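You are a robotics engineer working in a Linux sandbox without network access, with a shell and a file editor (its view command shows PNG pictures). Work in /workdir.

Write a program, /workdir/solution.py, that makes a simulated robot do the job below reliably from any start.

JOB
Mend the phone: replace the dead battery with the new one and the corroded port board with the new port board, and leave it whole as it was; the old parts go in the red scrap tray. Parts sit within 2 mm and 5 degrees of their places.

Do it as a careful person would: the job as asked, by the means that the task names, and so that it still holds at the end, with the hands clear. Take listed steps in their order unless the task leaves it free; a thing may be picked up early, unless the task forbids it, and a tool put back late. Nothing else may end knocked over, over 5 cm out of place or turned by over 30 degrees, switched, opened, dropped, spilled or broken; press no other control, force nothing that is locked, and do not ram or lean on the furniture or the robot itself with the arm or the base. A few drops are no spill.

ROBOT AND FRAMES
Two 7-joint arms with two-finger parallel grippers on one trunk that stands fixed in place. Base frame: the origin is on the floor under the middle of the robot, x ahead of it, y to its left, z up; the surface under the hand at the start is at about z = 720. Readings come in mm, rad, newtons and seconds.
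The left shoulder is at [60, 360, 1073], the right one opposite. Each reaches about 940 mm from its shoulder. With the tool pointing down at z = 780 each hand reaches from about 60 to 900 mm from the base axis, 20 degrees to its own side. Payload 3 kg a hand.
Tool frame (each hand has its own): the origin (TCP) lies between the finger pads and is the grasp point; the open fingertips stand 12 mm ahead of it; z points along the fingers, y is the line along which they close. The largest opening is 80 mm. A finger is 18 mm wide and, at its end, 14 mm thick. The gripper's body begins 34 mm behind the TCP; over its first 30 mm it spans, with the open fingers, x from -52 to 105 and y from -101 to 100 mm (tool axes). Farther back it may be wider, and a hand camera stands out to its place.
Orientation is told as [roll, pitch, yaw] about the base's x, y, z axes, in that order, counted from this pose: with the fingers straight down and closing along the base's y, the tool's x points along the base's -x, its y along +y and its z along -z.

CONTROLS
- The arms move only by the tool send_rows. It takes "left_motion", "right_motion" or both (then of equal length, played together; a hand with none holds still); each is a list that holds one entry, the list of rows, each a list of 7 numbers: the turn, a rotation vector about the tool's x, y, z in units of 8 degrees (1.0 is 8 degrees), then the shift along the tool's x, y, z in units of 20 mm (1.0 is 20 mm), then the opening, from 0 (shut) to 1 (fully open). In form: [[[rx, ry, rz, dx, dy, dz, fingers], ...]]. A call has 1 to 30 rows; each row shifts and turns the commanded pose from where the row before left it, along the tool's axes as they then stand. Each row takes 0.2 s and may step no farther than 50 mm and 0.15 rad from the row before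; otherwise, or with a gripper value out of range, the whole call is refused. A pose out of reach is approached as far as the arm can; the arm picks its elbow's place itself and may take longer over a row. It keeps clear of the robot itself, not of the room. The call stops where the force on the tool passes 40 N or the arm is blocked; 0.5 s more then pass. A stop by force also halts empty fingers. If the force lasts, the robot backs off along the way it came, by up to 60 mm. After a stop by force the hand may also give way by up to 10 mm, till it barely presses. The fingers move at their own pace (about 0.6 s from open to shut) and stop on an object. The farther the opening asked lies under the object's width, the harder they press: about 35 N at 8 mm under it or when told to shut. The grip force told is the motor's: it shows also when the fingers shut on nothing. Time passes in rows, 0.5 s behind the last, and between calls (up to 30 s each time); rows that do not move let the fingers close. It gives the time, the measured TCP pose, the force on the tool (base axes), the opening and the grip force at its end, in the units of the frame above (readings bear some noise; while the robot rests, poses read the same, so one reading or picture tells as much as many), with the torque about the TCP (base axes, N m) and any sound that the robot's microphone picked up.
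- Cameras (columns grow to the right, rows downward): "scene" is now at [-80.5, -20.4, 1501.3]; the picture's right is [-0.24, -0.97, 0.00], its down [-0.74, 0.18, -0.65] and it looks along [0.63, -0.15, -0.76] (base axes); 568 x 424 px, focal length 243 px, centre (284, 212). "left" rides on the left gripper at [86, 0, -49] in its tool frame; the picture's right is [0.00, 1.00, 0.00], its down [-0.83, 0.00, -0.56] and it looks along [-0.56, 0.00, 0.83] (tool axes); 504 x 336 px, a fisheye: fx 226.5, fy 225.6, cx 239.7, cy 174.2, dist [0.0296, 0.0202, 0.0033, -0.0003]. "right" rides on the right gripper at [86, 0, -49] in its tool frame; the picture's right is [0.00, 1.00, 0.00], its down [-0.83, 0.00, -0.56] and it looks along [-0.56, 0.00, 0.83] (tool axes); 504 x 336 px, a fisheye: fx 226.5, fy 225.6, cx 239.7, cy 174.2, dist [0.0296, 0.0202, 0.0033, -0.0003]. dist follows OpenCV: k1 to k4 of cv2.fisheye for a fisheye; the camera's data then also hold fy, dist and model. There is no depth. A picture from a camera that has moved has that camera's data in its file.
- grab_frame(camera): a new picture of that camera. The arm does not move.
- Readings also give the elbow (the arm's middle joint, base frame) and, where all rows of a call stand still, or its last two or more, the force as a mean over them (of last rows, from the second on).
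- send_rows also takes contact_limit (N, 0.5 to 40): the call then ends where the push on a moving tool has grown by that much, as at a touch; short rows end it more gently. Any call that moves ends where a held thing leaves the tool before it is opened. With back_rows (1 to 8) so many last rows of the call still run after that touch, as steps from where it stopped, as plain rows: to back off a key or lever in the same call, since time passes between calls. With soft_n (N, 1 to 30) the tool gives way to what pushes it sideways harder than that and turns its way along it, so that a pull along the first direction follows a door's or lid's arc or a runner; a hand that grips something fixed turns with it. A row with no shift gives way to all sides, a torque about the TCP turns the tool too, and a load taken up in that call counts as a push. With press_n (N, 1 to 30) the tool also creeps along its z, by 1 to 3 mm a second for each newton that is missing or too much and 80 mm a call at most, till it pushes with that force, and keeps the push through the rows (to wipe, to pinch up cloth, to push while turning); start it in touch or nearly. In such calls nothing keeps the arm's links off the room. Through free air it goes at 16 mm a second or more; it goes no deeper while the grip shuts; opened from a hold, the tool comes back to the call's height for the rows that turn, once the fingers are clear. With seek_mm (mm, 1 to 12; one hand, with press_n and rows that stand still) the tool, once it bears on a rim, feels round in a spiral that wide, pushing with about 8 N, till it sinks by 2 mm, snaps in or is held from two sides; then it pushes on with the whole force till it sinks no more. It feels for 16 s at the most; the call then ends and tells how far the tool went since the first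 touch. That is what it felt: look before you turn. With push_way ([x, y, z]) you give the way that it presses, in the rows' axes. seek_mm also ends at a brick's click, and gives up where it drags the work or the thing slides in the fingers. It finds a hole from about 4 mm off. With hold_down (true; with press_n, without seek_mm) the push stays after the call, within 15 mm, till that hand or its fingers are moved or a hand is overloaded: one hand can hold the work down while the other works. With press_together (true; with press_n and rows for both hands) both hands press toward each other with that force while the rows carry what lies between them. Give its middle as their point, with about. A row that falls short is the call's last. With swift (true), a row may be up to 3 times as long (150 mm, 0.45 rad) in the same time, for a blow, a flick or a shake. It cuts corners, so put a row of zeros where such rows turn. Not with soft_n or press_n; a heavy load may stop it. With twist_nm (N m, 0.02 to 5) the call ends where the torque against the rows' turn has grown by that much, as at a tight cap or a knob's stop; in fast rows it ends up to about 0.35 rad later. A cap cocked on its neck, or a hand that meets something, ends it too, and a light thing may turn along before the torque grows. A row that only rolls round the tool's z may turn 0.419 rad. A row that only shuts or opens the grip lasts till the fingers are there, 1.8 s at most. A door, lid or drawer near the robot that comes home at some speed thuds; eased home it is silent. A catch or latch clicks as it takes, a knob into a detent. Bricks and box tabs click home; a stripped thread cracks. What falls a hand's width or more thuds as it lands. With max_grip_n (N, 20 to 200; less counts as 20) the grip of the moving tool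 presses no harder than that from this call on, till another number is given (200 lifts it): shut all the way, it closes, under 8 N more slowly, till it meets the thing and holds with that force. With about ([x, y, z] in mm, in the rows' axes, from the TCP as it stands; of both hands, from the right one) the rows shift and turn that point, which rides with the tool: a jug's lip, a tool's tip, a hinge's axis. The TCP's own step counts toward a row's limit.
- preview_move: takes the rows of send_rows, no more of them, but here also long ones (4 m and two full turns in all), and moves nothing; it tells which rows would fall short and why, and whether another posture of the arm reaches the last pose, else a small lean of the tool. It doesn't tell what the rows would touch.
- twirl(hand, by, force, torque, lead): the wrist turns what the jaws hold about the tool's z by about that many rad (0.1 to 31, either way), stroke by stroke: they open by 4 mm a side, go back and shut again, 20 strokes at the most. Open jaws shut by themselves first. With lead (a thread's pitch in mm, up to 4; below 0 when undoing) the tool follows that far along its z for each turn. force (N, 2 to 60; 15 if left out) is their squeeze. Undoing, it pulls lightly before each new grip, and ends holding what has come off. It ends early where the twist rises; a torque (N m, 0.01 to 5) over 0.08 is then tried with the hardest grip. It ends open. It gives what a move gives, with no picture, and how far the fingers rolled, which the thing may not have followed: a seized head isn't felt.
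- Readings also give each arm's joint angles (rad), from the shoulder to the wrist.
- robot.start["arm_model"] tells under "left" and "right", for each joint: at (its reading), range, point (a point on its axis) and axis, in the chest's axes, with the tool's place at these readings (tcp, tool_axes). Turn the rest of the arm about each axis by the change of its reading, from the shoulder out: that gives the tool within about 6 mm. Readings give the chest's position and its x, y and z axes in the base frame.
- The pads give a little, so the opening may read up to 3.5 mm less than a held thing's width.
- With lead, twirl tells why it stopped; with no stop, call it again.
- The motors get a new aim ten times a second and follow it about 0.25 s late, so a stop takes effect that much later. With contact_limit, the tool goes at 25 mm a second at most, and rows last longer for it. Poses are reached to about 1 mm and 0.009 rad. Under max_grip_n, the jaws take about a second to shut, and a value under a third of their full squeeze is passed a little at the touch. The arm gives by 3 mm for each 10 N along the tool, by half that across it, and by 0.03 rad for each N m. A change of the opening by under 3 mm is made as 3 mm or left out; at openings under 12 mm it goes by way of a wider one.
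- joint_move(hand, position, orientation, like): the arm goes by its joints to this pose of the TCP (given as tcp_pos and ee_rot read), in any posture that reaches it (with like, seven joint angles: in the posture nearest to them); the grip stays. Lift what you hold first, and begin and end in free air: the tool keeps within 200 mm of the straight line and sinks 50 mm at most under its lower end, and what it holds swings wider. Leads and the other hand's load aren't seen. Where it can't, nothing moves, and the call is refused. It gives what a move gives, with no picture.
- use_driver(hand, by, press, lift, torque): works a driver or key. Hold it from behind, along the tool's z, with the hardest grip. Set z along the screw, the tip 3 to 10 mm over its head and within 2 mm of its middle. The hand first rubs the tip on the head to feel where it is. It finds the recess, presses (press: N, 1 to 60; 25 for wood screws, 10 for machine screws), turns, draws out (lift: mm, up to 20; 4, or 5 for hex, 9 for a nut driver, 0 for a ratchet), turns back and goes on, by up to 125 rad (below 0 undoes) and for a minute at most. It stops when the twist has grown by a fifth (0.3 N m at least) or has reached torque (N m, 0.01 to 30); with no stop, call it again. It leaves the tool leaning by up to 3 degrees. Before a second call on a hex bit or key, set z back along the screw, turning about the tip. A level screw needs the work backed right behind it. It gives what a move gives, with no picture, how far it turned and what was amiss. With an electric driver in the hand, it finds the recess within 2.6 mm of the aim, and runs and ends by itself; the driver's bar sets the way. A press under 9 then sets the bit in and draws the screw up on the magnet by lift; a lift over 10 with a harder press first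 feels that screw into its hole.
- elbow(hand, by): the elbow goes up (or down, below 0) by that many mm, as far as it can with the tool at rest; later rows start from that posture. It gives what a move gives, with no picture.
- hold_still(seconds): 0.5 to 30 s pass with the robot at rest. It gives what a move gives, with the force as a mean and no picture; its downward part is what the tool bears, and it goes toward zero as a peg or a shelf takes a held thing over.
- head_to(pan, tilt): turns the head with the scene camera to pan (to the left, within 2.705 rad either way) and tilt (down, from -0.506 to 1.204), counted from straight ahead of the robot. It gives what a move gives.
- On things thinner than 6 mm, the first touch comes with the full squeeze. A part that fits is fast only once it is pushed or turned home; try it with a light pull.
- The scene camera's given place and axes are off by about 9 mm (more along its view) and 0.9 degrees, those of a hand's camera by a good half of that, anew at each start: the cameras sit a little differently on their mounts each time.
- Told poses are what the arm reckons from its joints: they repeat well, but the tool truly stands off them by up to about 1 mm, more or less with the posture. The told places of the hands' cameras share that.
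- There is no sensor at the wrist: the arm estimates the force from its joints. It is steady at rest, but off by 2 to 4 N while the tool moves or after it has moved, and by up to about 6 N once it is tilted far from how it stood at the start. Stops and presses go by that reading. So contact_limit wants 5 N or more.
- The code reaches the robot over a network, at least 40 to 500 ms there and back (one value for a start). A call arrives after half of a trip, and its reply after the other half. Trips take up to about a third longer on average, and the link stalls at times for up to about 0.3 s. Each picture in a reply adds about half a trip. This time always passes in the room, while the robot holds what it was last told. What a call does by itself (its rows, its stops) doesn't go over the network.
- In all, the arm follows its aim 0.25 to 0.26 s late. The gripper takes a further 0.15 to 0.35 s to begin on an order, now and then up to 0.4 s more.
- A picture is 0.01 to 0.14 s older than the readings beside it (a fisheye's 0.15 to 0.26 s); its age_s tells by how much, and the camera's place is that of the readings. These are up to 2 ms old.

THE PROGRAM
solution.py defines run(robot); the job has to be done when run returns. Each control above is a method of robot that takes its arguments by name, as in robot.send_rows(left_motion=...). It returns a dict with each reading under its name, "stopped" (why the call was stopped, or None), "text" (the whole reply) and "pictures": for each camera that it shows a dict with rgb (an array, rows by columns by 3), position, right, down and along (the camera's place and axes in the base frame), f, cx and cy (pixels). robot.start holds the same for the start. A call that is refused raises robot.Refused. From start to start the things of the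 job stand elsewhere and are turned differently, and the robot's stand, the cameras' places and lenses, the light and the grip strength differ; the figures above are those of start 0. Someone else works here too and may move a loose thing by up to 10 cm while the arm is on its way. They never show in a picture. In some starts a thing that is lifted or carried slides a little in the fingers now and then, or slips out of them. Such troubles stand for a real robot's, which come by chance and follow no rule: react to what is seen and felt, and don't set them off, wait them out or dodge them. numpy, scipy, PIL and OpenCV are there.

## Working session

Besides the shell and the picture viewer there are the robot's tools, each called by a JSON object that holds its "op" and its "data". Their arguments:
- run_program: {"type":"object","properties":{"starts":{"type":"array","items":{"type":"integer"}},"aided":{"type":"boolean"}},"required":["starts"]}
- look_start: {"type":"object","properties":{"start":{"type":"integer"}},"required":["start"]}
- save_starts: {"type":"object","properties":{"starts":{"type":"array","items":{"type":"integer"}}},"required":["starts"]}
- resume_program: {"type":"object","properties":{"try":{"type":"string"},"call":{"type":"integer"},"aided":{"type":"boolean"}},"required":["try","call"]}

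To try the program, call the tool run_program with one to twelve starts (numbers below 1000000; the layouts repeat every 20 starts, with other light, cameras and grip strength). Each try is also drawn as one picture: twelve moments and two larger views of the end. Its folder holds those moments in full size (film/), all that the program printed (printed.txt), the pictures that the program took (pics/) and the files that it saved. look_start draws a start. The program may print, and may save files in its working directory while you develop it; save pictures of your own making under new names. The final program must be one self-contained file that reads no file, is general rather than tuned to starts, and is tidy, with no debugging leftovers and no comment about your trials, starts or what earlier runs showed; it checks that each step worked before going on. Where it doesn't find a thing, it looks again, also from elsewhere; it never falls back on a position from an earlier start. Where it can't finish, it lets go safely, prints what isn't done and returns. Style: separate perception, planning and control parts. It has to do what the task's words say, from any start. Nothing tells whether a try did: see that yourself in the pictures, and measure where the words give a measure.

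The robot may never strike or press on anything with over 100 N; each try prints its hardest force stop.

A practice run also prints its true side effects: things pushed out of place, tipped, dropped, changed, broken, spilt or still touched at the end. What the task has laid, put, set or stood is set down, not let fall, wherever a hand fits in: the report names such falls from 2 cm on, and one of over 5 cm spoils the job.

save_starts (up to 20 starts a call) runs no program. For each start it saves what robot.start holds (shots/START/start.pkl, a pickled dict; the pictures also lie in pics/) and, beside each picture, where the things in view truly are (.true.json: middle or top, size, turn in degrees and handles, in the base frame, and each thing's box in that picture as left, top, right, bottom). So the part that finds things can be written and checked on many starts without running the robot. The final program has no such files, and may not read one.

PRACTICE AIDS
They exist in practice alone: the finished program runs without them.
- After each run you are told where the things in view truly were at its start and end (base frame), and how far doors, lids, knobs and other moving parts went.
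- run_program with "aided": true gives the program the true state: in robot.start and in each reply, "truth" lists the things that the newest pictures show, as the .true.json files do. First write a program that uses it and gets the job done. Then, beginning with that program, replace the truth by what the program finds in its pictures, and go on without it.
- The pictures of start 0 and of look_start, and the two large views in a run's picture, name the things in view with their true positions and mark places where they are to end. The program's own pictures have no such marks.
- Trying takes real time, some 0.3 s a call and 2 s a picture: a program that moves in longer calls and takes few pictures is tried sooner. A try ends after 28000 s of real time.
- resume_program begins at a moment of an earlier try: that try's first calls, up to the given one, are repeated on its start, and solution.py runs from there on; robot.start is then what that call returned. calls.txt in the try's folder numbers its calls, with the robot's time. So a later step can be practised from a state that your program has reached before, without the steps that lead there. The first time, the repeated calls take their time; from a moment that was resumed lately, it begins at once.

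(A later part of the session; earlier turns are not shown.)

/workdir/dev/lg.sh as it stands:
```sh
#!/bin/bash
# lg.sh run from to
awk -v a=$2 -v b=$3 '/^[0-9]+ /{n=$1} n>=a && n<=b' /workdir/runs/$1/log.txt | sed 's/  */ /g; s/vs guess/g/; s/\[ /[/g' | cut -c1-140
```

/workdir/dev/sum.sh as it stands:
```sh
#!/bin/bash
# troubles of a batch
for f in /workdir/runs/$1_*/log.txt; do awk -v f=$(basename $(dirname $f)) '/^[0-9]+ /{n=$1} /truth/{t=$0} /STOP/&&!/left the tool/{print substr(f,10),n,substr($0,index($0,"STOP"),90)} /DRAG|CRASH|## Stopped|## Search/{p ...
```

{"op": "run_program", "data": {"starts": [405,407,410,404,406,408,409,412,414,415], "aided": true}}

```text
start 405: the program ran to its end; ended at 766 s after 464 calls; force stops 0; side effects: none; picture: runs/025_start405/film.png
truly, at the start (base frame, mm): new port board middle [507.0, -133.0, 732.0], turned 142.0 degrees; new battery middle [465.0, -207.0, 732.0], turned 157.0 degrees; back cover middle [660.0, -18.0, 759.0], turned -180.0 degrees; red scrap tray top [855.0, -143.0, 724.0], turned -180.0 degrees; new parts mat middle [482.0, -177.0, 725.0], turned 151.0 degrees; clamped phone middle [660.0, -27.0, 740.0], turned -180.0 degrees; leaflet middle [764.0, -398.0, 853.0], turned 180.0 degrees
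truly, at the end (base frame, mm): new port board middle [662.0, 32.0, 757.0], turned 180.0 degrees; new battery middle [662.0, -11.0, 758.0], turned 180.0 degrees; loudspeaker middle [661.0, 31.0, 759.0], turned -180.0 degrees; coil plate middle [661.0, -12.0, 759.0], turned 180.0 degrees; back cover middle [661.0, -18.0, 759.0], turned 180.0 degrees; dead battery middle [863.0, -175.0, 726.0], turned 2.0 degrees; red scrap tray top [854.0, -144.0, 724.0], turned -180.0 degrees; new parts mat middle [482.0, -177.0, 725.0], turned 151.0 degrees

start 407: the program ran to its end; ended at 992 s after 520 calls; force stops 0; side effects: none; picture: runs/025_start407/film.png
truly, at the start (base frame, mm): new port board middle [698.0, -151.0, 732.0], turned -85.0 degrees; new battery middle [780.0, -130.0, 732.0], turned -70.0 degrees; back cover middle [718.0, 60.0, 759.0], turned -90.0 degrees; red scrap tray top [843.0, 255.0, 724.0], turned -90.0 degrees; camera bezel middle [633.0, 460.0, 731.0], turned -78.0 degrees; camera module middle [698.0, 459.0, 734.0], turned 105.0 degrees; new parts mat middle [746.0, -138.0, 725.0], turned -76.0 degrees; dual sim holder middle [757.0, 458.0, 731.0], turned 87.0 degrees; camera bezel middle [638.0, 552.0, 731.0], turned -108.0 degrees; red scrap tray middle [843.0, 255.0, 734.0], turned -90.0 degrees; ribbed drying mat middle [758.0, 505.0, 725.0], turned -90.0 degrees; camera bezel middle [695.0, 551.0, 731.0], turned 77.0 degrees; charge port board middle [818.0, 459.0, 732.0], turned 78.0 degrees; clamped phone middle [727.0, 60.0, 740.0], turned -90.0 degrees; dual sim holder middle [756.0, 552.0, 731.0], turned -92.0 degrees; charge port board middle [883.0, 458.0, 732.0], turned -107.0 degrees
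truly, at the end (base frame, mm): new port board middle [668.0, 19.0, 757.0], turned -74.0 degrees; new battery middle [708.0, 32.0, 758.0], turned -74.0 degrees; loudspeaker middle [687.0, 16.0, 761.0], turned -41.0 degrees; coil plate middle [709.0, 32.0, 762.0], turned -73.0 degrees; back cover middle [684.0, 190.0, 724.0], turned -81.0 degrees; dead battery middle [855.0, 255.0, 726.0], turned -90.0 degrees; corroded port board middle [805.0, 254.0, 726.0], turned -90.0 degrees; red scrap tray top [837.0, 255.0, 724.0], turned -90.0 degrees
Stopped: 12 attempts were not enough.
Not done: refit the coil plate; refit the back cover; see that the dead battery is still in the tray; see that the corroded port board is still in the tray.

start 410: the program ran to its end; ended at 822 s after 503 calls; force stops 0; side effects: none; picture: runs/025_start410/film.png
truly, at the start (base frame, mm): new port board middle [459.0, -149.0, 732.0], turned -175.0 degrees; new battery middle [479.0, -232.0, 732.0], turned -160.0 degrees; back cover middle [660.0, -118.0, 759.0], turned -180.0 degrees; red scrap tray top [855.0, -243.0, 724.0], turned -180.0 degrees; new parts mat middle [471.0, -198.0, 725.0], turned -166.0 degrees; leaflet middle [723.0, -439.0, 853.0], turned 180.0 degrees; clamped phone middle [660.0, -127.0, 740.0], turned -180.0 degrees
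truly, at the end (base frame, mm): new port board middle [660.0, -68.0, 757.0], turned -180.0 degrees; new battery middle [660.0, -111.0, 758.0], turned -180.0 degrees; back cover middle [660.0, -117.0, 759.0], turned -179.0 degrees; dead battery middle [827.0, -251.0, 726.0], turned 91.0 degrees; corroded port board middle [860.0, -290.0, 726.0], turned 1.0 degrees; red scrap tray top [850.0, -243.0, 724.0], turned -180.0 degrees; new parts mat middle [471.0, -198.0, 725.0], turned -166.0 degrees

start 404: the program ran to its end; ended at 657 s after 390 calls; force stops 0; side effects: none; picture: runs/025_start404/film.png
truly, at the start (base frame, mm): new port board middle [408.0, -184.0, 732.0], turned 171.0 degrees; new battery middle [409.0, -269.0, 732.0], turned -174.0 degrees; back cover middle [560.0, -68.0, 759.0], turned -180.0 degrees; red scrap tray top [755.0, -193.0, 724.0], turned -180.0 degrees; leaflet middle [663.0, -445.0, 853.0], turned -179.0 degrees; new parts mat middle [408.0, -234.0, 725.0], turned -180.0 degrees; clamped phone middle [560.0, -77.0, 740.0], turned -180.0 degrees; red scrap tray middle [755.0, -193.0, 734.0], turned -180.0 degrees
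truly, at the end (base frame, mm): new port board middle [559.0, -19.0, 757.0], turned 180.0 degrees; new battery middle [560.0, -61.0, 758.0], turned -180.0 degrees; back cover middle [560.0, -68.0, 759.0], turned 180.0 degrees; dead battery middle [754.0, -225.0, 726.0], turned -180.0 degrees; corroded port board middle [755.0, -162.0, 726.0], turned -180.0 degrees; red scrap tray top [755.0, -193.0, 724.0], turned -180.0 degrees; new parts mat middle [408.0, -234.0, 725.0], turned -180.0 degrees; leaflet middle [663.0, -445.0, 853.0], turned -179.0 degrees

start 406: the program ran to its end; ended at 532 s after 366 calls; force stops 0; side effects: none; picture: runs/025_start406/film.png
truly, at the start (base frame, mm): new port board middle [368.0, 31.0, 732.0], turned 164.0 degrees; new battery middle [358.0, -54.0, 732.0], turned 179.0 degrees; back cover middle [560.0, -18.0, 759.0], turned -180.0 degrees; red scrap tray top [755.0, -143.0, 724.0], turned -180.0 degrees; leaflet middle [635.0, -395.0, 853.0], turned -171.0 degrees; clamped phone middle [560.0, -27.0, 740.0], turned -180.0 degrees; red scrap tray middle [755.0, -143.0, 734.0], turned -180.0 degrees; new parts mat middle [362.0, -19.0, 725.0], turned 173.0 degrees
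truly, at the end (base frame, mm): new port board middle [560.0, 31.0, 757.0], turned 180.0 degrees; new battery middle [560.0, -12.0, 758.0], turned 180.0 degrees; back cover middle [560.0, -18.0, 759.0], turned 180.0 degrees; dead battery middle [755.0, -111.0, 726.0], turned -180.0 degrees; corroded port board middle [755.0, -167.0, 726.0], turned -180.0 degrees; red scrap tray top [755.0, -143.0, 724.0], turned -180.0 degrees; leaflet middle [635.0, -395.0, 853.0], turned -171.0 degrees

start 408: the program ran to its end; ended at 884 s after 532 calls; force stops 0; side effects: none; picture: runs/025_start408/film.png
truly, at the start (base frame, mm): new port board middle [429.0, -85.0, 732.0], turned 180.0 degrees; new battery middle [442.0, -169.0, 732.0], turned -165.0 degrees; back cover middle [610.0, -18.0, 759.0], turned -180.0 degrees; red scrap tray top [805.0, -143.0, 724.0], turned -180.0 degrees; leaflet middle [542.0, -364.0, 853.0], turned -173.0 degrees; clamped phone middle [610.0, -27.0, 740.0], turned -180.0 degrees; new parts mat middle [436.0, -134.0, 725.0], turned -171.0 degrees; red scrap tray middle [805.0, -143.0, 734.0], turned -180.0 degrees
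truly, at the end (base frame, mm): new port board middle [610.0, 32.0, 757.0], turned 180.0 degrees; new battery middle [610.0, -12.0, 758.0], turned -180.0 degrees; back cover middle [610.0, -18.0, 759.0], turned -180.0 degrees; dead battery middle [805.0, -176.0, 726.0], turned 180.0 degrees; red scrap tray top [805.0, -143.0, 724.0], turned -180.0 degrees; leaflet middle [542.0, -364.0, 853.0], turned -173.0 degrees

start 409: the program ran to its end; ended at 623 s after 410 calls; force stops 0; side effects: none; picture: runs/025_start409/film.png
truly, at the start (base frame, mm): new port board middle [347.0, -51.0, 732.0], turned 168.0 degrees; new battery middle [342.0, -136.0, 732.0], turned -177.0 degrees; back cover middle [560.0, -18.0, 759.0], turned -180.0 degrees; red scrap tray top [755.0, -143.0, 724.0], turned -180.0 degrees; leaflet middle [531.0, -390.0, 853.0], turned -170.0 degrees; red scrap tray middle [755.0, -143.0, 734.0], turned -180.0 degrees; clamped phone middle [560.0, -27.0, 740.0], turned -180.0 degrees; new parts mat middle [344.0, -101.0, 725.0], turned 177.0 degrees
truly, at the end (base frame, mm): new port board middle [560.0, 31.0, 757.0], turned 180.0 degrees; new battery middle [560.0, -12.0, 758.0], turned -180.0 degrees; back cover middle [560.0, -18.0, 759.0], turned 180.0 degrees; dead battery middle [755.0, -112.0, 726.0], turned -180.0 degrees; corroded port board middle [714.0, -127.0, 726.0], turned 90.0 degrees; red scrap tray top [755.0, -143.0, 724.0], turned -180.0 degrees; leaflet middle [531.0, -390.0, 853.0], turned -170.0 degrees

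start 412: the program ran to its end; ended at 636 s after 403 calls; force stops 0; side effects: none; picture: runs/025_start412/film.png
truly, at the start (base frame, mm): new port board middle [398.0, -71.0, 732.0], turned 168.0 degrees; new battery middle [394.0, -156.0, 732.0], turned -177.0 degrees; back cover middle [560.0, -18.0, 759.0], turned -180.0 degrees; red scrap tray top [755.0, -143.0, 724.0], turned -180.0 degrees; leaflet middle [491.0, -389.0, 853.0], turned -180.0 degrees; new parts mat middle [396.0, -121.0, 725.0], turned 177.0 degrees; clamped phone middle [560.0, -27.0, 740.0], turned -180.0 degrees
truly, at the end (base frame, mm): new port board middle [560.0, 31.0, 757.0], turned 180.0 degrees; new battery middle [560.0, -12.0, 758.0], turned -180.0 degrees; back cover middle [560.0, -18.0, 759.0], turned 180.0 degrees; dead battery middle [755.0, -143.0, 726.0], turned 0.0 degrees; corroded port board middle [755.0, -191.0, 726.0], turned -180.0 degrees; red scrap tray top [755.0, -143.0, 724.0], turned -180.0 degrees; leaflet middle [491.0, -389.0, 853.0], turned -180.0 degrees

start 414: the program ran to its end; ended at 623 s after 394 calls; force stops 0; side effects: none; picture: runs/025_start414/film.png
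truly, at the start (base frame, mm): new port board middle [431.0, 24.0, 732.0], turned 175.0 degrees; new battery middle [436.0, -61.0, 732.0], turned -170.0 degrees; back cover middle [610.0, -18.0, 759.0], turned -180.0 degrees; red scrap tray top [805.0, -143.0, 724.0], turned -180.0 degrees; leaflet middle [572.0, -348.0, 853.0], turned 175.0 degrees; clamped phone middle [610.0, -27.0, 740.0], turned -180.0 degrees; red scrap tray middle [805.0, -143.0, 734.0], turned -180.0 degrees; new parts mat middle [434.0, -26.0, 725.0], turned -176.0 degrees
truly, at the end (base frame, mm): new port board middle [609.0, 31.0, 757.0], turned 180.0 degrees; new battery middle [609.0, -12.0, 758.0], turned -179.0 degrees; back cover middle [609.0, -18.0, 759.0], turned 180.0 degrees; dead battery middle [805.0, -166.0, 726.0], turned 180.0 degrees; red scrap tray top [805.0, -143.0, 724.0], turned -180.0 degrees; leaflet middle [572.0, -348.0, 853.0], turned 175.0 degrees

start 415: the program ran to its end; ended at 735 s after 411 calls; force stops 0; side effects: none; picture: runs/025_start415/film.png
truly, at the start (base frame, mm): new port board middle [388.0, -52.0, 732.0], turned 163.0 degrees; new battery middle [375.0, -136.0, 732.0], turned 178.0 degrees; back cover middle [560.0, -18.0, 759.0], turned -180.0 degrees; red scrap tray top [755.0, -143.0, 724.0], turned -180.0 degrees; leaflet middle [581.0, -379.0, 853.0], turned -179.0 degrees; new parts mat middle [380.0, -101.0, 725.0], turned 172.0 degrees; clamped phone middle [560.0, -27.0, 740.0], turned -180.0 degrees; red scrap tray middle [755.0, -143.0, 734.0], turned -180.0 degrees
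truly, at the end (base frame, mm): new port board middle [560.0, 31.0, 757.0], turned 180.0 degrees; new battery middle [561.0, -12.0, 758.0], turned -180.0 degrees; back cover middle [560.0, -18.0, 759.0], turned -180.0 degrees; dead battery middle [756.0, -176.0, 726.0], turned 180.0 degrees; corroded port board middle [755.0, -112.0, 726.0], turned -180.0 degrees; red scrap tray top [755.0, -143.0, 724.0], turned -180.0 degrees; leaflet middle [581.0, -379.0, 853.0], turned -179.0 degrees
```

```bash
cd /workdir && dev/sum.sh 025; grep -n "clamped phone\|FAKE" runs/025_start407/log.txt | head -30
```

```text
404 214 ## Searching for the new battery.
404 END 390 drops 0
405 123 the scrap tray is not where it was. |  dead battery [879. -77. 775. -97. 31.]
405 454 ## Searching for the corroded port board.
405 END 464 drops 0
406 END 366 drops 0
407 127 the left hand was stopped in row 7 (left hand): the held thing left the tool; |  dead battery [737. 145. 722. -89. 0.]
407 267  11 (right hand): the held thing left the too |  new battery [742. -20. 731. -84. 21.]
407 372 the fingers did not get down round the coil plate. |  loudspeaker [669. 60. 760. -90. 0.]
407 382 the fingers did not get down round the coil plate. |  loudspeaker [669. 60. 760. -90. 0.]
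407 392 the fingers did not get down round the coil plate. |  loudspeaker [669. 60. 760. -90. 0.]
407 404 the fingers did not get down round the coil plate. |  back cover [681. 191. 724. -80. 0.]
407 416 the fingers did not get down round the coil plate. |  back cover [681. 191. 724. -80. 0.]
407 428 the fingers did not get down round the coil plate. |  back cover [681. 191. 724. -80. 0.]
407 439 the fingers did not get down round the coil plate. |  back cover [681. 191. 724. -80. 0.]
407 449 the fingers did not get down round the coil plate. |  back cover [683. 190. 724. -81. 0.]
407 460 the fingers did not get down round the coil plate. |  back cover [683. 190. 724. -81. 0.]
407 472 the fingers did not get down round the coil plate. |  back cover [683. 190. 724. -81. 0.]
407 486 the left hand was stopped in row 17 (left hand): the held thing left the tool; |  clamped phone [723. 36. 740. -73. 0.]
407 518 ## Stopped: 12 attempts were not enough.
407 END 520 drops 0
408 180  6 (right hand): the held thing left the tool |  new port board [ 437. -79. 732. -180. 0.]
408 200  12 (right hand): the held thing left the too |  new port board [541. -4. 733. 174. 30.]
408 207 ## Searching for the new port board.
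408 243 the fingers did not get down round the new port board. |  new port board [406. 31. 722. 180. 0.]
408 362 the phone is not where it was. |  coil plate [609. -28. 769. 180. 0.]
408 386  10 (right hand): the held thing left the too |  coil plate [465. -11. 728. 180. 10.]
408 406  9 (right hand): the held thing left the tool |  coil plate [543. -10. 736. 178. 8.]
408 END 532 drops 0
409 145 ## Searching for the corroded port board.
409 195  16 (right hand): the held thing left the too |  new port board [543. 25. 759. 178. 3.]
409 310 ## Searching for the coil plate.
409 END 410 drops 0
410 142  24 (right hand): the held thing left the too |  corroded port board [ 766. -178. 722. 55. 0.]
410 160 the corroded port board is not held; the fingers are 0 mm apart. |  corroded port board [ 766. -178. 722. 55. 0.]
410 167 DRAG corroded port board [ 766. -177.6 735.3 0. 0. -35.2] [-28.28 -28.28] 1.4s
410 249  7 (right hand): the held thing left the tool |  new battery [ 497. -219. 730. -162. 12.]
410 380 the phone is not where it was. |  coil plate [696. -77. 766. 168. 0.]
410 END 503 drops 0
412 131  12 (right hand): the held thing left the too |  dead battery [ 666. -111. 722. -179. 0.]
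412 END 403 drops 0
414 138 ## Searching for the corroded port board.
414 171 ## Searching for the new port board.
414 204 ## Searching for the new battery.
414 248  14 (right hand): the held thing left the too |  loudspeaker [596. 7. 761. 178. 6.]
414 END 394 drops 0
415 END 411 drops 0
73:   FAKE phone 63
113:   FAKE phone 96
153:   FAKE scrap tray 43
221:   FAKE scrap tray 45
263:   FAKE phone 79
339:   FAKE mat of new parts 91
433:   FAKE phone 30
491:   FAKE phone 42
660:   truth clamped phone [723.  36. 740. -73.   0.]
```

```bash
cd /workdir && dev/lg.sh 025_start407 325 420
```

```text
325 t604 r n12 [597.6 60.6 734.8] [0. -0.1 -179.9] o63.1 g0 F[0.8 0.3 3.2] CL 
326 t607 r n4 [597.7 60.7 734.9] [0. -0.1 -179.9] o52.4 g20 F[0.9 0.3 3.3] 
327 t608 r n5 [597.6 60.9 743.3] [0. -0.1 -179.9] o52.4 g20 F[1.3 1.1 0.9] 
 truth loudspeaker [598. 61. 732. -90. 0.]
328 t611 r n10 [683. 27.6 778.9] [0.1 -0.1 -173. ] o52.1 g19 F[0.5 2.1 1.7] 
 truth loudspeaker [683. 27. 766. -83. 0.]
329 t612 r n1 [682.9 27.8 778.9] [0.1 -0.1 -173. ] o52.1 g19 F[0.5 2.2 1.7] 
330 pic right
 NOTE phone [-28.2 -10.7 -6.9]
 track [('phone', 0.99), ('mat o', 1.0)]
331 t615 r n5 [668.1 60.2 778.9] [0.1 -0.1 -179.6] o52.1 g19 F[2.1 1.9 2.9] 
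 truth loudspeaker [668. 60. 766. -90. 0.]
332 t616 r n1 [668.1 60.1 778.9] [0.1 -0.2 -179.6] o52.1 g19 F[2.2 1.8 2.7] 
333 pic right
 track [('phone', 0.99), ('mat o', 1.0)]
334 t617 r n2 [668.9 60.2 776.5] [0.1 -0.2 -179.6] o52.1 g19 F[0.5 1.9 2.5] 
 truth loudspeaker [669. 60. 764. -90. 0.]
335 t621 r n21 [668.9 60.1 772.8] [0.1 -0.2 -179.6] o52.1 g19 F[0.3 1.2 4. ] CL touch
 truth loudspeaker [669. 60. 760. -90. 0.]
336 t622 r n3 [669. 60.1 772.8] [0.1 -0.2 179.9] o61.0 g0 F[0.9 0.8 3.8] 
337 t625 r n7 [606.8 87.4 813.4] [0. -0.1 -179.6] o61.0 g0 F[0.8 0.9 1.5] 
338 t626 r n1 [606.8 87.3 813.2] [0. -0.1 -179.6] o61.0 g0 F[0.8 0.9 1.4] 
339 pic right
340 t628 r n6 [607.4 32. 813.5] [0. -0.1 -179.6] o61.0 g0 F[-0.6 2.5 2. ] 
341 t629 r n1 [607.4 32. 813.4] [0. -0.1 -179.6] o61.0 g0 F[-0.8 2.5 1.9] 
342 pic right
 SPOT 342 loudspeaker 0.82 [669.3 60.5 757.6 0.7 -0. -89.5] g [-0.4 0.4 2.1 0.1] seat [0.3 0.7 2.1 0.7 -0. 0.3] 0.1s
343 t633 r n5 [668.7 60.8 778.3] [0.1 -0.2 -179.6] o20.1 g0 F[1.1 0.1 2.5] 
344 t634 r n2 [668.8 61. 781.6] [0. -0.1 -179.6] o20.1 g0 F[2. 1.1 1.7] 
345 t639 r n24 [669.1 60.7 774.7] [0. -0.1 -179.6] o20.1 g0 F[2.3 1.9 3.9] CL touch
346 t640 r n1 [669.1 60.8 774.6] [0. -0.1 -179.6] o20.1 g0 F[1.2 1.3 6.8] 
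347 t641 r n1 [669.1 60.9 774.5] [0. 0. -179.6] o20.1 g0 F[1.9 1. 9.9] 
348 t642 r n1 [669.2 61.1 774.4] [0. -0.1 -179.6] o20.1 g0 F[-1.3 -0.6 12.7] 
349 t643 r n1 [669.1 61. 774.4] [-0.1 0.1 -179.6] o20.1 g0 F[0.4 0.9 14.8] 
350 t644 r n1 [669.1 61. 774.3] [-0.1 0.1 -179.6] o20.1 g0 F[-1.2 -0.1 18.5] 
351 t645 r n1 [668.6 60.8 773.6] [-0.1 0.2 -179.6] o20.1 g0 F[0.3 -0.4 18.4] snap 
352 t647 r n7 [668.7 60.9 774.8] [0. -0.2 -179.6] o20.1 g0 F[2.8 1.9 2.4] 
353 t649 r n7 [606.9 87.8 815.3] [0. -0.1 -179.6] o20.1 g0 F[2.7 0.8 0.9] 
354 t650 r n1 [606.9 87.8 815.2] [0. -0.1 -179.6] o20.1 g0 F[2.6 0.8 0.9] 
355 pic right
356 t653 r n6 [607.5 31.7 815.8] [0. -0.1 -179.6] o20.1 g0 F[0.4 1.6 1.9] 
357 t654 r n1 [607.5 31.8 815.8] [0. -0.1 -179.6] o20.1 g0 F[0.4 1.6 1.9] 
358 pic right
 SPOT 358 loudspeaker 0.80 [668.5 60.6 755.5 0. 0. -90. ] g [-0.2 -0.9 -2.1 -0.5] seat [0.1 -0. 0. 0. 0. -0.2] 0.1s
## Done: refit the loudspeaker.
 FAKE phone 42
 NOTE phone [13. 39.7 14.8]
359 t661 r n30 [409.3 -324.4 1086.9] [0. -0.1 16.5] o20.1 g0 F[1.7 0.5 2.1] 
360 t664 r n8 [389.8 -359.5 1114. ] [0.2 0. 0.1] o20.1 g0 F[0.7 1.7 1.6] 
361 t670 l n30 [620.6 295.6 813.6] [-0.1 0. -164.4] o52.1 g0 F[1.3 0.2 0.6] 
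362 t673 l n9 [643.4 289.3 782.9] [0.3 0. 179.5] o52.1 g0 F[0.2 -0.3 0.1] 
363 t674 l n1 [643.4 289.3 783. ] [0.3 0. 179.5] o52.1 g0 F[0.2 -0.3 0.1] 
364 pic left
365 t676 l n6 [643.3 233.2 783.3] [0.2 0. 179.5] o52.1 g0 F[1.3 -0.5 0.8] 
366 t678 l n1 [643.2 233.2 783.2] [0.3 0. 179.5] o52.1 g0 F[1.3 -0.4 0.9] 
367 pic left
 SPOT 367 coil plate 1.00 [694.7 263.4 720. 0. 0. -90.2] g [0.4 -0. 0. -0.1] 0.1s
 PLAN coil plate Seat [0. 0. 1.8 0. 0. 0. ] 0.0 10 [751.5 46.5 755.5 0. 0. -75. ] 0.0s
368 t680 l n5 [695.4 260.7 771.9] [0.3 0. 179.5] o63.1 g0 F[0.1 0.7 -0.3] 
369 t683 l n11 [695.4 260.5 741.5] [0.3 0. 179.5] o63.1 g0 F[0.1 -0.7 0. ] CL 
370 t684 l n2 [695.1 260.8 742.8] [0.3 0. 179.5] o63.1 g0 F[0.5 -0.5 -0.2] 
371 t686 l n1 [695.1 262.2 742.4] [0.3 0. 179.5] o63.1 g0 F[0.5 -1.1 0.4] 
372 t688 l n13 [695.4 262.1 741.2] [0.4 0. 179.5] o63.0 g0 F[0.4 -0.4 1.5] CL touch
## Trying again: the fingers did not get down round the coil plate.
373 t690 l n7 [642.3 291.8 782.6] [-0.3 0.1 179.5] o63.1 g0 F[-0.1 -0.4 0.4] 
374 t691 l n1 [642.3 291.6 782.5] [-0.3 0.1 179.5] o63.1 g0 F[0. -0.5 0.3] 
375 pic left
376 t694 l n6 [642.3 235.4 782.8] [-0.3 0.1 179.5] o63.1 g0 F[-0.1 0.6 -0.3] 
377 t695 l n1 [642.3 235.5 782.8] [-0.3 0.1 179.5] o63.1 g0 F[-0.1 0.6 -0.2] 
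378 pic left
 SPOT 378 coil plate 1.00 [694.6 263.6 720. 0. 0. -90.1] g [-0.1 -0.1 0. 0.1] 0.1s
 PLAN coil plate Seat [0. -9.7 1.8 0. 0. 0. ] 0.0 10 [751.5 46.5 755.5 0. 0. -75. ] 0.0s
379 t697 l n5 [684.5 263.7 771.1] [-0.3 0.1 179.5] o63.1 g0 F[0.2 -0.6 0.7] 
380 t700 l n10 [684.5 263.5 742. ] [-0.2 0.1 179.5] o63.1 g0 F[0.9 0. 1.1] CL 
381 t701 l n2 [684.6 263.4 741.7] [-0.2 0.1 179.5] o63.0 g0 F[0.9 0.1 1.9] 
382 t704 l n12 [685. 263.2 741.2] [0.1 0.2 179.4] o63.1 g0 F[0.7 -0.6 2. ] CL touch
## Trying again: the fingers did not get down round the coil plate.
383 t706 l n7 [642.7 291.5 782.7] [-0.4 0.2 179.9] o63.1 g0 F[0.9 0.2 1. ] 
384 t707 l n1 [642.8 291.5 782.8] [-0.4 0.2 179.9] o63.1 g0 F[0.9 0.2 1. ] 
385 pic left
386 t709 l n6 [642.6 235.4 782.5] [-0.4 0.1 179.9] o63.1 g0 F[0.3 0. 0.8] 
387 t710 l n1 [642.6 235.5 782.5] [-0.4 0.1 179.9] o63.1 g0 F[0.4 0.1 0.9] 
388 pic left
 SPOT 388 coil plate 1.00 [694.6 263.8 720. 0. 0. -90.2] g [-0.2 0.1 0. -0. ] 0.1s
 PLAN coil plate Seat [0. 9.7 1.8 0. 0. 0. ] 0.0 10 [751.5 46.5 755.5 0. 0. -75. ] 0.0s
389 t712 l n5 [703.8 263.6 771.1] [-0.4 0.1 179.9] o63.1 g0 F[0.9 0. -0.3] 
390 t715 l n10 [703.8 263. 742.2] [-0.4 0.1 179.9] o63.1 g0 F[1.4 -0.7 1.1] CL 
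391 t716 l n2 [703.8 263.1 742.3] [-0.4 0.2 179.9] o63.1 g0 F[1.4 -0.6 1.1] 
392 t719 l n13 [704.3 263.3 741.2] [0. 0.2 179.8] o63.1 g0 F[0.8 0.3 0.9] CL touch
## Trying again: the fingers did not get down round the coil plate.
393 t721 l n7 [642.2 292.1 783.3] [-0.1 0.2 179.8] o63.1 g0 F[1.3 -0.4 0.9] 
394 t722 l n1 [642.3 292.1 783.2] [-0.1 0.2 179.8] o63.1 g0 F[1.2 -0.4 0.9] 
395 pic left
396 t724 l n6 [642.3 235.2 782.2] [-0.1 0.2 179.8] o63.1 g0 F[-0.2 -0.3 1.1] 
397 t725 l n1 [642.3 235.9 782.4] [-0.1 0.2 179.8] o63.1 g0 F[0.1 -0.4 0.9] 
398 t726 l n1 [642.2 235.9 782.3] [-0.1 0.2 179.8] o63.1 g0 F[0.1 -0.5 0.9] 
399 pic left
 SPOT 399 coil plate 1.00 [694.6 263.7 720. 0. 0. -90.1] g [0.1 -0. 0. 0.1] 0.1s
 PLAN coil plate Seat [0. 0. 1.8 0. 0. 180. ] 0.0 10 [751.5 46.5 755.5 0. 0. -75. ] 0.0s
400 t734 l n30 [689.3 261.1 772. ] [0.2 -0.2 -16.4] o63.1 g0 F[0.8 -0.1 0.2] 
401 t736 l n8 [693.8 263.4 771. ] [0.4 -0.2 -0.3] o63.1 g0 F[0.2 0.3 0.8] 
402 t739 l n10 [694.1 263.6 742.1] [0.4 -0.2 -0.2] o63.1 g0 F[1.1 -0.1 -0.3] CL 
403 t740 l n2 [694.2 263.5 742.2] [0.4 -0.2 -0.3] o63.1 g0 F[1.2 0. -0.3] 
404 t742 l n12 [694.6 263.6 741.2] [0. -0.3 -0.3] o63.1 g0 F[0.2 -0.5 0.8] CL touch
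 truth back cover [681. 191. 724. -80. 0.]
## Trying again: the fingers did not get down round the coil plate.
405 t749 l n30 [648.2 288.5 781.2] [-0.1 0.5 -159.3] o63.1 g0 F[0.9 -1. 0.4] 
406 t752 l n10 [642.9 291.5 782.4] [-0.3 0.2 -180. ] o63.1 g0 F[0. -1.1 0.3] 
407 t753 l n1 [642.9 291.4 782.4] [-0.3 0.2 -180. ] o63.1 g0 F[0.1 -1.1 0.3] 
408 pic left
409 t756 l n6 [642.4 235.5 782.6] [-0.3 0.2 -180. ] o63.1 g0 F[0.3 1. 0.8] 
410 t756 l n1 [642.4 235.6 782.7] [-0.3 0.2 -180. ] o63.1 g0 F[0.4 0.9 0.8] 
411 pic left
 SPOT 411 coil plate 1.00 [694.7 263.7 720. 0. 0. -90.2] g [-0. 0.1 0. -0.1] 0.1s
 PLAN coil plate Seat [0. 9.7 1.8 0. 0. 180. ] 0.0 10 [751.5 46.5 755.5 0. 0. -75. ] 0.0s
412 t764 l n30 [697.8 260.6 772.3] [0.3 -0.3 -16.4] o63.1 g0 F[1. 0.9 0.1] 
413 t766 l n8 [703.8 263. 770.8] [0.2 -0.2 -0.2] o63.1 g0 F[0.6 -0.1 0.9] 
414 t769 l n10 [703.8 263.5 742.6] [0.2 -0.2 -0.2] o63.1 g0 F[0.3 -0.2 0.2] CL 
415 t770 l n2 [704. 263.5 741.2] [0.2 -0.2 -0.2] o63.1 g0 F[0.6 -0.8 0.4] 
416 t773 l n12 [704.3 263.3 740.9] [-0.2 -0.2 -0.3] o63.1 g0 F[0.6 -0.3 1.7] CL touch
## Trying again: the fingers did not get down round the coil plate.
417 t780 l n30 [650.3 289.1 781.3] [-0.1 0.4 -159.2] o63.1 g0 F[1. -0.6 0.5] 
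418 t782 l n10 [642.8 291.9 783. ] [-0.2 0.3 -180. ] o63.1 g0 F[0.7 0.2 -0.7] 
419 t783 l n1 [642.8 291.9 782.9] [-0.2 0.3 -180. ] o63.1 g0 F[0.7 0.1 -0.7] 
420 pic left
```

```bash
cd /workdir && dev/lg.sh 025_start407 462 520; cat dev/pv.py
```

```text
462 t875 l n10 [642.7 291.8 782.2] [-0.5 0.1 -179.9] o63.1 g0 F[1.7 0.9 0.6] 
463 t876 l n1 [642.6 291.7 782.3] [-0.5 0.1 -179.9] o63.1 g0 F[1.7 0.9 0.6] 
464 pic left
465 t879 l n6 [642.6 235.6 782.2] [-0.4 0.1 179.7] o63.1 g0 F[1.6 0.2 0.6] 
466 t880 l n1 [642.6 235.6 782.2] [-0.4 0.1 179.7] o63.1 g0 F[1.6 0.2 0.7] 
467 pic left
 SPOT 467 coil plate 1.00 [694.6 263.6 720. 0. 0. -90.1] g [0.2 0. 0. -0. ] 0.1s
 PLAN coil plate Aside [-0. -19.4 1.8 0. 0. 180. ] 0.0 10 [626.7 25.6 720. 0. 0. -75. ] 0.5s
468 t888 l n30 [671.7 261.3 771. ] [0.1 0.1 -16.4] o63.1 g0 F[1.6 -0.7 0.1] 
469 t890 l n8 [674.9 263.5 770. ] [0. 0. -0.2] o63.1 g0 F[1.7 -0.1 -0.6] 
470 t893 l n10 [674.8 263.4 742.7] [0. 0. -0.2] o63.1 g0 F[1.7 0.3 0.4] CL 
471 t894 l n2 [674.8 263.3 741.5] [0. -0.1 -0.2] o63.1 g0 F[1.5 0.1 0.6] 
472 t896 l n12 [675.7 263.3 741.1] [-0.2 -0.2 -0.4] o63.1 g0 F[0.5 -0.5 0.9] CL touch
## Trying again: the fingers did not get down round the coil plate.
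473 t903 l n30 [646.4 288.3 781.4] [-0.3 0.2 -159.3] o63.1 g0 F[1. 0. 0.4] 
474 t906 l n10 [642.6 291.2 782.7] [-0.4 0.3 180. ] o63.1 g0 F[1.1 0.8 1.1] 
475 t907 l n1 [642.7 291.2 782.8] [-0.4 0.3 180. ] o63.1 g0 F[1.2 0.8 1. ] 
476 pic left
477 t910 l n6 [642.1 235.2 782.8] [-0.4 0.3 180. ] o63.1 g0 F[1.9 0.2 0.2] 
478 t911 l n1 [642.1 235.3 782.8] [-0.4 0.3 180. ] o63.1 g0 F[1.8 0.1 0.2] 
479 pic left
 SPOT 479 coil plate 1.00 [694.6 263.7 720. 0. 0. -90.1] g [-0.1 -0. 0. 0. ] 0.1s
 PLAN coil plate Aside [0. 0. 1.8 0. 0. 90. ] 0.0 10 [615.1 22.5 720. 0. 0. -75. ] 0.7s
480 t917 l n20 [694. 263.4 770.7] [0. 0.3 -90.5] o53.7 g0 F[0.6 -0.5 -0.1] 
481 t920 l n10 [694.5 263.7 742.2] [0. 0.3 -90.5] o53.7 g0 F[1.2 0.3 -0.6] CL 
482 t921 l n2 [694.5 263.6 741.4] [0. 0.3 -90.5] o53.7 g0 F[1.6 0.5 -0.4] 
483 t924 l n12 [694.4 263.5 734.9] [0. 0.3 -90.5] o53.7 g0 F[1.7 1. 0.3] CL 
484 t927 l n4 [694.3 263.4 734.7] [0. 0.3 -90. ] o43.1 g19 F[1.4 0.5 0.2] 
485 t928 l n5 [694.3 263.4 744.3] [0. 0.3 -90. ] o43.1 g19 F[0.6 -0.7 -0.3] 
 truth coil plate [695. 264. 733. -90. 0.]
486 t933 l n19 [621.1 42.2 770. ] [0.2 0.6 -75.2] o21.6 g0 F[2.3 0.2 1.1] pop STOP stopped in row 17 (left hand): the held thing left the to
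 truth new port board [668. 20. 757. -74. 0.]
 truth new battery [708. 32. 758. -74. 0.]
 truth loudspeaker [668. 19. 761. -58. 0.]
 truth coil plate [611. 68. 738. -81. 33.]
 truth clamped phone [723. 36. 740. -73. 0.]
## Trying again: the left hand was stopped in row 17 (left hand): the held thing left the tool; the commanded pose is now the measured one.
487 t935 l n3 [620.6 42.9 769.5] [0.2 0.7 -75. ] o51.6 g0 F[-0.6 2. 0.5] 
 truth loudspeaker [668. 19. 760. -76. 0.]
 truth coil plate [609. 66. 732. -89. 18.]
488 t940 l n21 [563.9 57.2 783.5] [0.1 -0.2 -165.1] o51.8 g0 F[0.6 -0.3 -0.6] 
 truth loudspeaker [688. 17. 761. -42. 4.]
489 t941 l n1 [563.9 57.2 783.5] [0.1 -0.2 -165.1] o51.8 g0 F[0.6 -0.3 -0.5] 
490 pic left
491 t943 l n6 [578. 2.7 783.1] [0.1 -0.2 -165.2] o51.8 g0 F[0.6 -0.5 -0.2] 
492 t944 l n1 [578. 2.7 783.2] [0.1 -0.2 -165.2] o51.8 g0 F[0.6 -0.5 -0.2] 
493 pic left
 SPOT 493 coil plate 0.96 [609.9 65.5 729. 16.1 -6.7 -89.8] g [-25. -4.9 9. -14.6] 0.8s
494 t948 l n7 [557.7 93.9 787.4] [0.2 -0.1 -179.6] o51.8 g0 F[1.3 -0.8 0.6] 
495 t949 l n1 [558.1 93.8 787.1] [0.2 -0.1 -179.6] o51.8 g0 F[1.5 -1.1 0.6] 
496 t950 l n1 [558.2 93.8 787.2] [0.2 -0.1 -179.6] o51.8 g0 F[1.6 -1.1 0.6] 
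497 pic left
498 t952 l n6 [558.5 38.1 787.1] [0.2 -0.1 -179.6] o51.8 g0 F[0.8 0.5 0.6] 
499 t953 l n1 [558.4 38.1 787.1] [0.2 -0.1 -179.6] o51.8 g0 F[0.8 0.5 0.6] 
500 pic left
 SPOT 500 coil plate 0.98 [610.1 65.4 729.3 16.5 -6.9 -89.9] g [0.2 0.3 0.2 -0. ] 0.1s
 PLAN coil plate Seat [0. 0. 1.8 0. 0. 0. ] 0.0 10 [751.5 46.5 755.5 0. 0. -75. ] 0.0s
501 t956 l n6 [605.7 66.9 771. ] [7.2 16.2 -177.8] o62.8 g0 F[2.2 -0.5 0. ] 
502 t958 l n7 [606.4 67.1 751.2] [7.2 16.2 -177.8] o62.8 g0 F[1. -0.2 0.9] CL 
503 t959 l n2 [606.3 67.3 751.1] [7.1 16.2 -177.8] o62.8 g0 F[0.9 -0.2 0.9] 
504 t963 l n13 [606.2 67.4 743.7] [7.1 16.2 -177.8] o62.8 g0 F[2.6 -0.6 1.1] CL 
505 t965 l n4 [606.2 67.3 743.8] [7.1 16.2 -177.8] o52.4 g19 F[2.5 -0.5 1.1] 
506 t967 l n5 [606.5 67.3 752.3] [7.1 16.2 -177.8] o52.4 g20 F[2.4 0.1 0.1] 
 truth coil plate [610. 66. 741. -90. 18.]
507 t970 l n13 [751.5 47. 783.2] [0. -0.2 -165.2] o52.4 g20 F[1.6 0.4 0.4] 
 truth coil plate [752. 47. 771. -76. 0.]
508 t972 l n1 [751.6 47.1 783.4] [0. -0.2 -165.2] o52.4 g20 F[1.6 0.4 0.3] 
509 pic left
 NOTE phone [2.9 -45.8 1.7]
 track [('phone', 1.0), ('mat o', 1.0)]
510 t974 l n5 [708.1 32. 779.1] [0. -0.1 -163.2] o52.4 g20 F[1.1 0.6 0.4] 
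 truth coil plate [708. 32. 767. -74. 0.]
511 t975 l n1 [708.2 31.9 779.3] [0. -0.1 -163.2] o52.4 g20 F[1.2 0.7 0.3] 
512 pic left
 track [('phone', 0.99), ('mat o', 1.0)]
513 t977 l n2 [708.2 32. 777.6] [0. -0.1 -163.2] o52.4 g19 F[1.5 0.8 0. ] 
514 t978 l n1 [709.2 30.9 777.6] [0. -0.1 -163.2] o52.4 g19 F[1.1 1.3 -0.4] 
515 t979 l n1 [708.2 32. 777.9] [0. -0.1 -163.2] o52.4 g20 F[1.5 1. -0.7] 
516 t980 l n1 [708.8 31.7 777.5] [0. -0.1 -163.2] o52.4 g20 F[1. 1.2 -0.6] 
 truth coil plate [709. 32. 765. -74. 0.]
517 t982 l n22 [709.3 30.9 776.8] [0.3 -0.1 -163.2] o52.4 g20 F[1. 1.1 -0.7] CL touch
 truth loudspeaker [688. 16. 761. -41. 9.]
518 t984 l n3 [709.3 30.8 776.7] [0.3 -0.1 -163.3] o61.4 g0 F[1. 1.1 -0.9] 
 truth loudspeaker [687. 16. 761. -41. 4.]
 truth coil plate [709. 32. 762. -73. 7.]
## Stopped: 12 attempts were not enough.
## Not done: refit the coil plate; refit the back cover; see that the dead battery is still in the tray; see that the corroded port board is
519 t991 l n30 [397.6 353.7 1106.5] [0. 0. -3.6] o61.4 g0 F[0.9 0.9 -0.7] 
520 t992 l n4 [390.2 360.3 1113.3] [0.1 0. -0.1] o61.4 g0 F[1.4 0.6 1.1] 
real 1041 cpu 34
import pickle, glob, sys
for f in ('a_geometry','b_models','c_percept','d_plan','e_control','f_job'): exec(open('/workdir/src/%s.py'%f).read())
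from vis import save, grid, big, load
np.set_printoptions(suppress=True,linewidth=170,precision=2)
def fingers(T,op):
    return placed([b for s in (1,-1) for b in (box(24,20,-12,14.5,y=s*(op/2+7.5)),box(30,44,-40,-2,y=s*(op/2+20)))],T)
def V(f,mount=NOMINAL_MOUNT):
    P=load('/workdir/runs/'+f+'.pkl'); T=np.eye(4); T[:3,:3]=P['R']; T[:3,3]=P['tcp']
    v=View(P,T,mount,fingers(T,P['open'])); v.P=P; v.name=f; return v
def desc(T): return np.r_[T[:3,3],np.degrees(Rotation.from_matrix(T[:3,:3]).as_euler('xyz'))].round(2)
def draw(v,items,s=3,pad=15,size=None):
    im=big(np.clip(v.rgb,0,255).astype(np.uint8),s); allp=[]
    for m,T in items:
        M=match_edges(v,m,T,1.5); uv=v.project(transform(T,M.points)); allp.append(uv); ok=(abs(M.misses(v,T))<1)&(M.weights>0)
        for q,o in zip(uv,ok): cv2.circle(im,tuple(np.rint((q+.5)*s-.5).astype(int).tolist()),1,(0,255,0) if o else (255,0,255),-1)
    if size:
        c=np.concatenate(allp); c=(c.max(0)+c.min(0))/2*s if len(c) else np.array([250,170])*s
        im=cv2.getRectSubPix(im,size,tuple(np.rint(c)+.5))
    return im[::-1,::-1]
def peredge(model,obs,usez=True):
    """obs: list of (view,pose). per edge offset and dz"""
    for e in model.edges:
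        m=Model('',model.size,[e],model.solids); rows=[];b=[]
        ring=np.ptp(e.normals[:,0])>1
        for v,T in obs:
            M=match_edges(v,m,T,3)
            if not len(M.points): continue
            d=np.linalg.norm(e.points[None,:,-1,:2]-M.points[:,None,:2],axis=2).argmin(1); N=e.normals[d]; r=M.misses(v,T)
            J=[(EdgeMatches(M.points+dd*.1,M.pixels,M.normals,M.weights).misses(v,T)-r)*10 for dd in [N,np.array([0,0,1.])]+([np.array([1.,0,0]),np.array([0,1.,0])] if ring else [])]
            k=M.weights>.3; rows.append(np.array(J).T[k]); b.append(r[k])
        if not rows: print('none'); continue
        A=np.concatenate(rows);b=np.concatenate(b)
        o=least_squares(lambda x:np.r_[A@x+b,x[1]*(.3 if usez else 100)],np.zeros(A.shape[1]),loss='soft_l1',f_scale=.3)
        print(e.points[:,-1].mean(0).round(1),'ring' if ring else e.normals[0,:2].round(),'off,dz',o.x.round(2),'n',len(b),'res %.2f -> %.2f'%(np.median(abs(b)),np.median(abs(o.fun))))
MODELS={m.name:m for m in (COVER,COIL,SPEAKER,NEW_BATTERY,DEAD_BATTERY,NEW_BOARD,OLD_BOARD,LEAFLET,*HOLDERS)}
def W(run,n,mount=None):
    P=load('/workdir/runs/%s/p%03d.pkl'%(run,n)); v=View(P,P['tool'],P['mount'] if mount is None else mount,[Box(*b) for b in P['blockers']]); v.P=P; return v
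def B(v):
    b=Bench.__new__(Bench); b.unseen=[]; b.places={MODELS[k]:p for k,p in v.P['state']['places'].items()}; return b
```

```bash
cd /workdir && awk '/^[0-9]+ /{n=$1; l=$0} /truth (back cover|coil plate)/{print n, $0}' runs/025_start407/log.txt | sed 's/  */ /g' | head -30; dev/lg.sh 025_start407 120 150 | grep -v "pic\| n1 "
```

```text
47 truth back cover [718. 60. 767. -90. 0.]
48 truth back cover [682. 180. 770. -90. 0.]
49 truth back cover [682. 180. 731. -90. 0.]
51 truth back cover [683. 180. 725. -90. 0.]
75 truth coil plate [712. 60. 768. -90. 0.]
76 truth coil plate [694. 264. 767. -90. 0.]
77 truth coil plate [694. 264. 731. -90. 0.]
79 truth coil plate [695. 264. 723. -90. 0.]
127 truth back cover [680. 193. 724. -80. 0.]
404 truth back cover [681. 191. 724. -80. 0.]
449 truth back cover [683. 190. 724. -81. 0.]
485 truth coil plate [695. 264. 733. -90. 0.]
486 truth coil plate [611. 68. 738. -81. 33.]
487 truth coil plate [609. 66. 732. -89. 18.]
506 truth coil plate [610. 66. 741. -90. 18.]
507 truth coil plate [752. 47. 771. -76. 0.]
510 truth coil plate [708. 32. 767. -74. 0.]
516 truth coil plate [709. 32. 765. -74. 0.]
518 truth coil plate [709. 32. 762. -73. 7.]
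 SPOT 120 dead battery 0.99 [711.5 59.7 755.5 0. 0. -90. ] g [0. -0.2 0. 0.1] seat [-0. -0.1 0. 0. 0. 0.1] 0.1s
 PLAN dead battery Scrap [0. 0. 0.9 0. 0. 0. ] 5 3 [814.2 208.6 724. 0. 0. -84.5] 0.0s
121 t227 l n5 [711.8 60.4 778.2] [0.2 -0.1 -179.9] o46.4 g0 F[0.8 0.6 0.1] 
122 t229 l n2 [712. 60.4 776.3] [0.2 0. -179.9] o46.4 g0 F[1.6 0.7 -0.4] 
124 t234 l n20 [711.7 59.5 769.3] [0.2 0. -179.9] o46.4 g0 F[1.9 -0.5 0.7] CL touch
125 t236 l n4 [711.8 59.6 769.3] [0.2 0. -179.9] o43.1 g20 F[1.9 -0.4 0.5] 
126 t238 l n5 [711.9 59.7 778.2] [0.2 0. -179.9] o43.1 g20 F[1.8 0.3 -0.7] 
 truth dead battery [712. 60. 767. -90. 0.]
127 t240 l n14 [757.1 126.7 778.8] [0.2 -0.2 -177.5] o28.5 g0 F[1.3 0.3 0.6] STOP stopped in row 7 (left hand): the held thing left the tool
 truth back cover [680. 193. 724. -80. 0.]
 truth dead battery [737. 145. 722. -89. 0.]
## Trying again: the left hand was stopped in row 7 (left hand): the held thing left the tool; the commanded pose is now the measured one.
128 t242 l n3 [757. 126.7 778.6] [0.2 -0.2 -177.6] o52.2 g0 F[1.3 0.2 0.2] 
129 t244 l n6 [709.8 152.5 806.2] [0.1 0. -177.5] o52.2 g0 F[1.5 -0.6 -0.3] 
132 t247 l n6 [713.2 96.7 806.1] [0.1 0. -177.5] o52.2 g0 F[1.2 -0.2 0.2] 
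 NOTE scrap tray [-42.3 0.8 -5.5]
 SPOT 134 dead battery 0.93 [737. 144.3 720. 0. 0. -89.1] g [-18.5 -19. -28. -1.6] 0.9s
135 t252 l n7 [691.3 171.3 783.2] [0.1 0.1 -178.9] o52.2 g0 F[1.3 0.5 0.3] 
138 t255 l n6 [691.6 115.5 782.9] [0.1 0.1 -179. ] o52.2 g0 F[1.3 -0.9 -0.2] 
 SPOT 140 dead battery 1.00 [737. 144.1 720. 0. 0. -89.2] g [0.2 0.1 0. -0.1] 0.1s
 PLAN dead battery Scrap [9.7 -0. 0.9 0. 0. 90. ] 0.0 10 [858.9 253.9 730.2 8.5 -1.1 -90.1] 0.5s
141 t263 l n20 [737. 134.1 771.3] [0. 0.1 -89.5] o68.3 g0 F[1.5 0.4 -0.7] 
142 t266 l n11 [737. 133.8 740.4] [0. 0.1 -89.5] o68.3 g0 F[1.9 -0.8 0.8] CL 
143 t267 l n2 [737. 133.8 740.4] [0. 0.1 -89.5] o68.3 g0 F[1.9 -0.8 0.7] 
144 t270 l n12 [737.7 133.9 734.5] [-0.1 0.1 -89.5] o68.3 g0 F[0.5 -0.3 0.2] CL 
145 t272 l n4 [737.7 133.8 734.6] [0. 0.1 -89.4] o57.1 g19 F[0.9 0.1 -0.7] 
146 t274 l n5 [737.9 134.1 743.6] [0. 0.1 -89.4] o57.1 g19 F[1.5 -0.6 -1. ] 
 truth dead battery [738. 145. 731. -89. 0.]
147 t278 l n14 [857.3 243.8 771.4] [8.7 -0.9 -90. ] o57.1 g19 F[1.4 0. 0.8] 
 truth dead battery [859. 254. 759. -90. 9.]
 NOTE scrap tray [-1.2 -0. -0.1]
 track [('scrap', 1.0)]
150 t282 l n7 [857.7 243.6 751.9] [8.7 -0.9 -90. ] o57.1 g19 F[1.7 0.1 -0.3] CL 
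 truth dead battery [859. 254. 740. -90. 9.]
```

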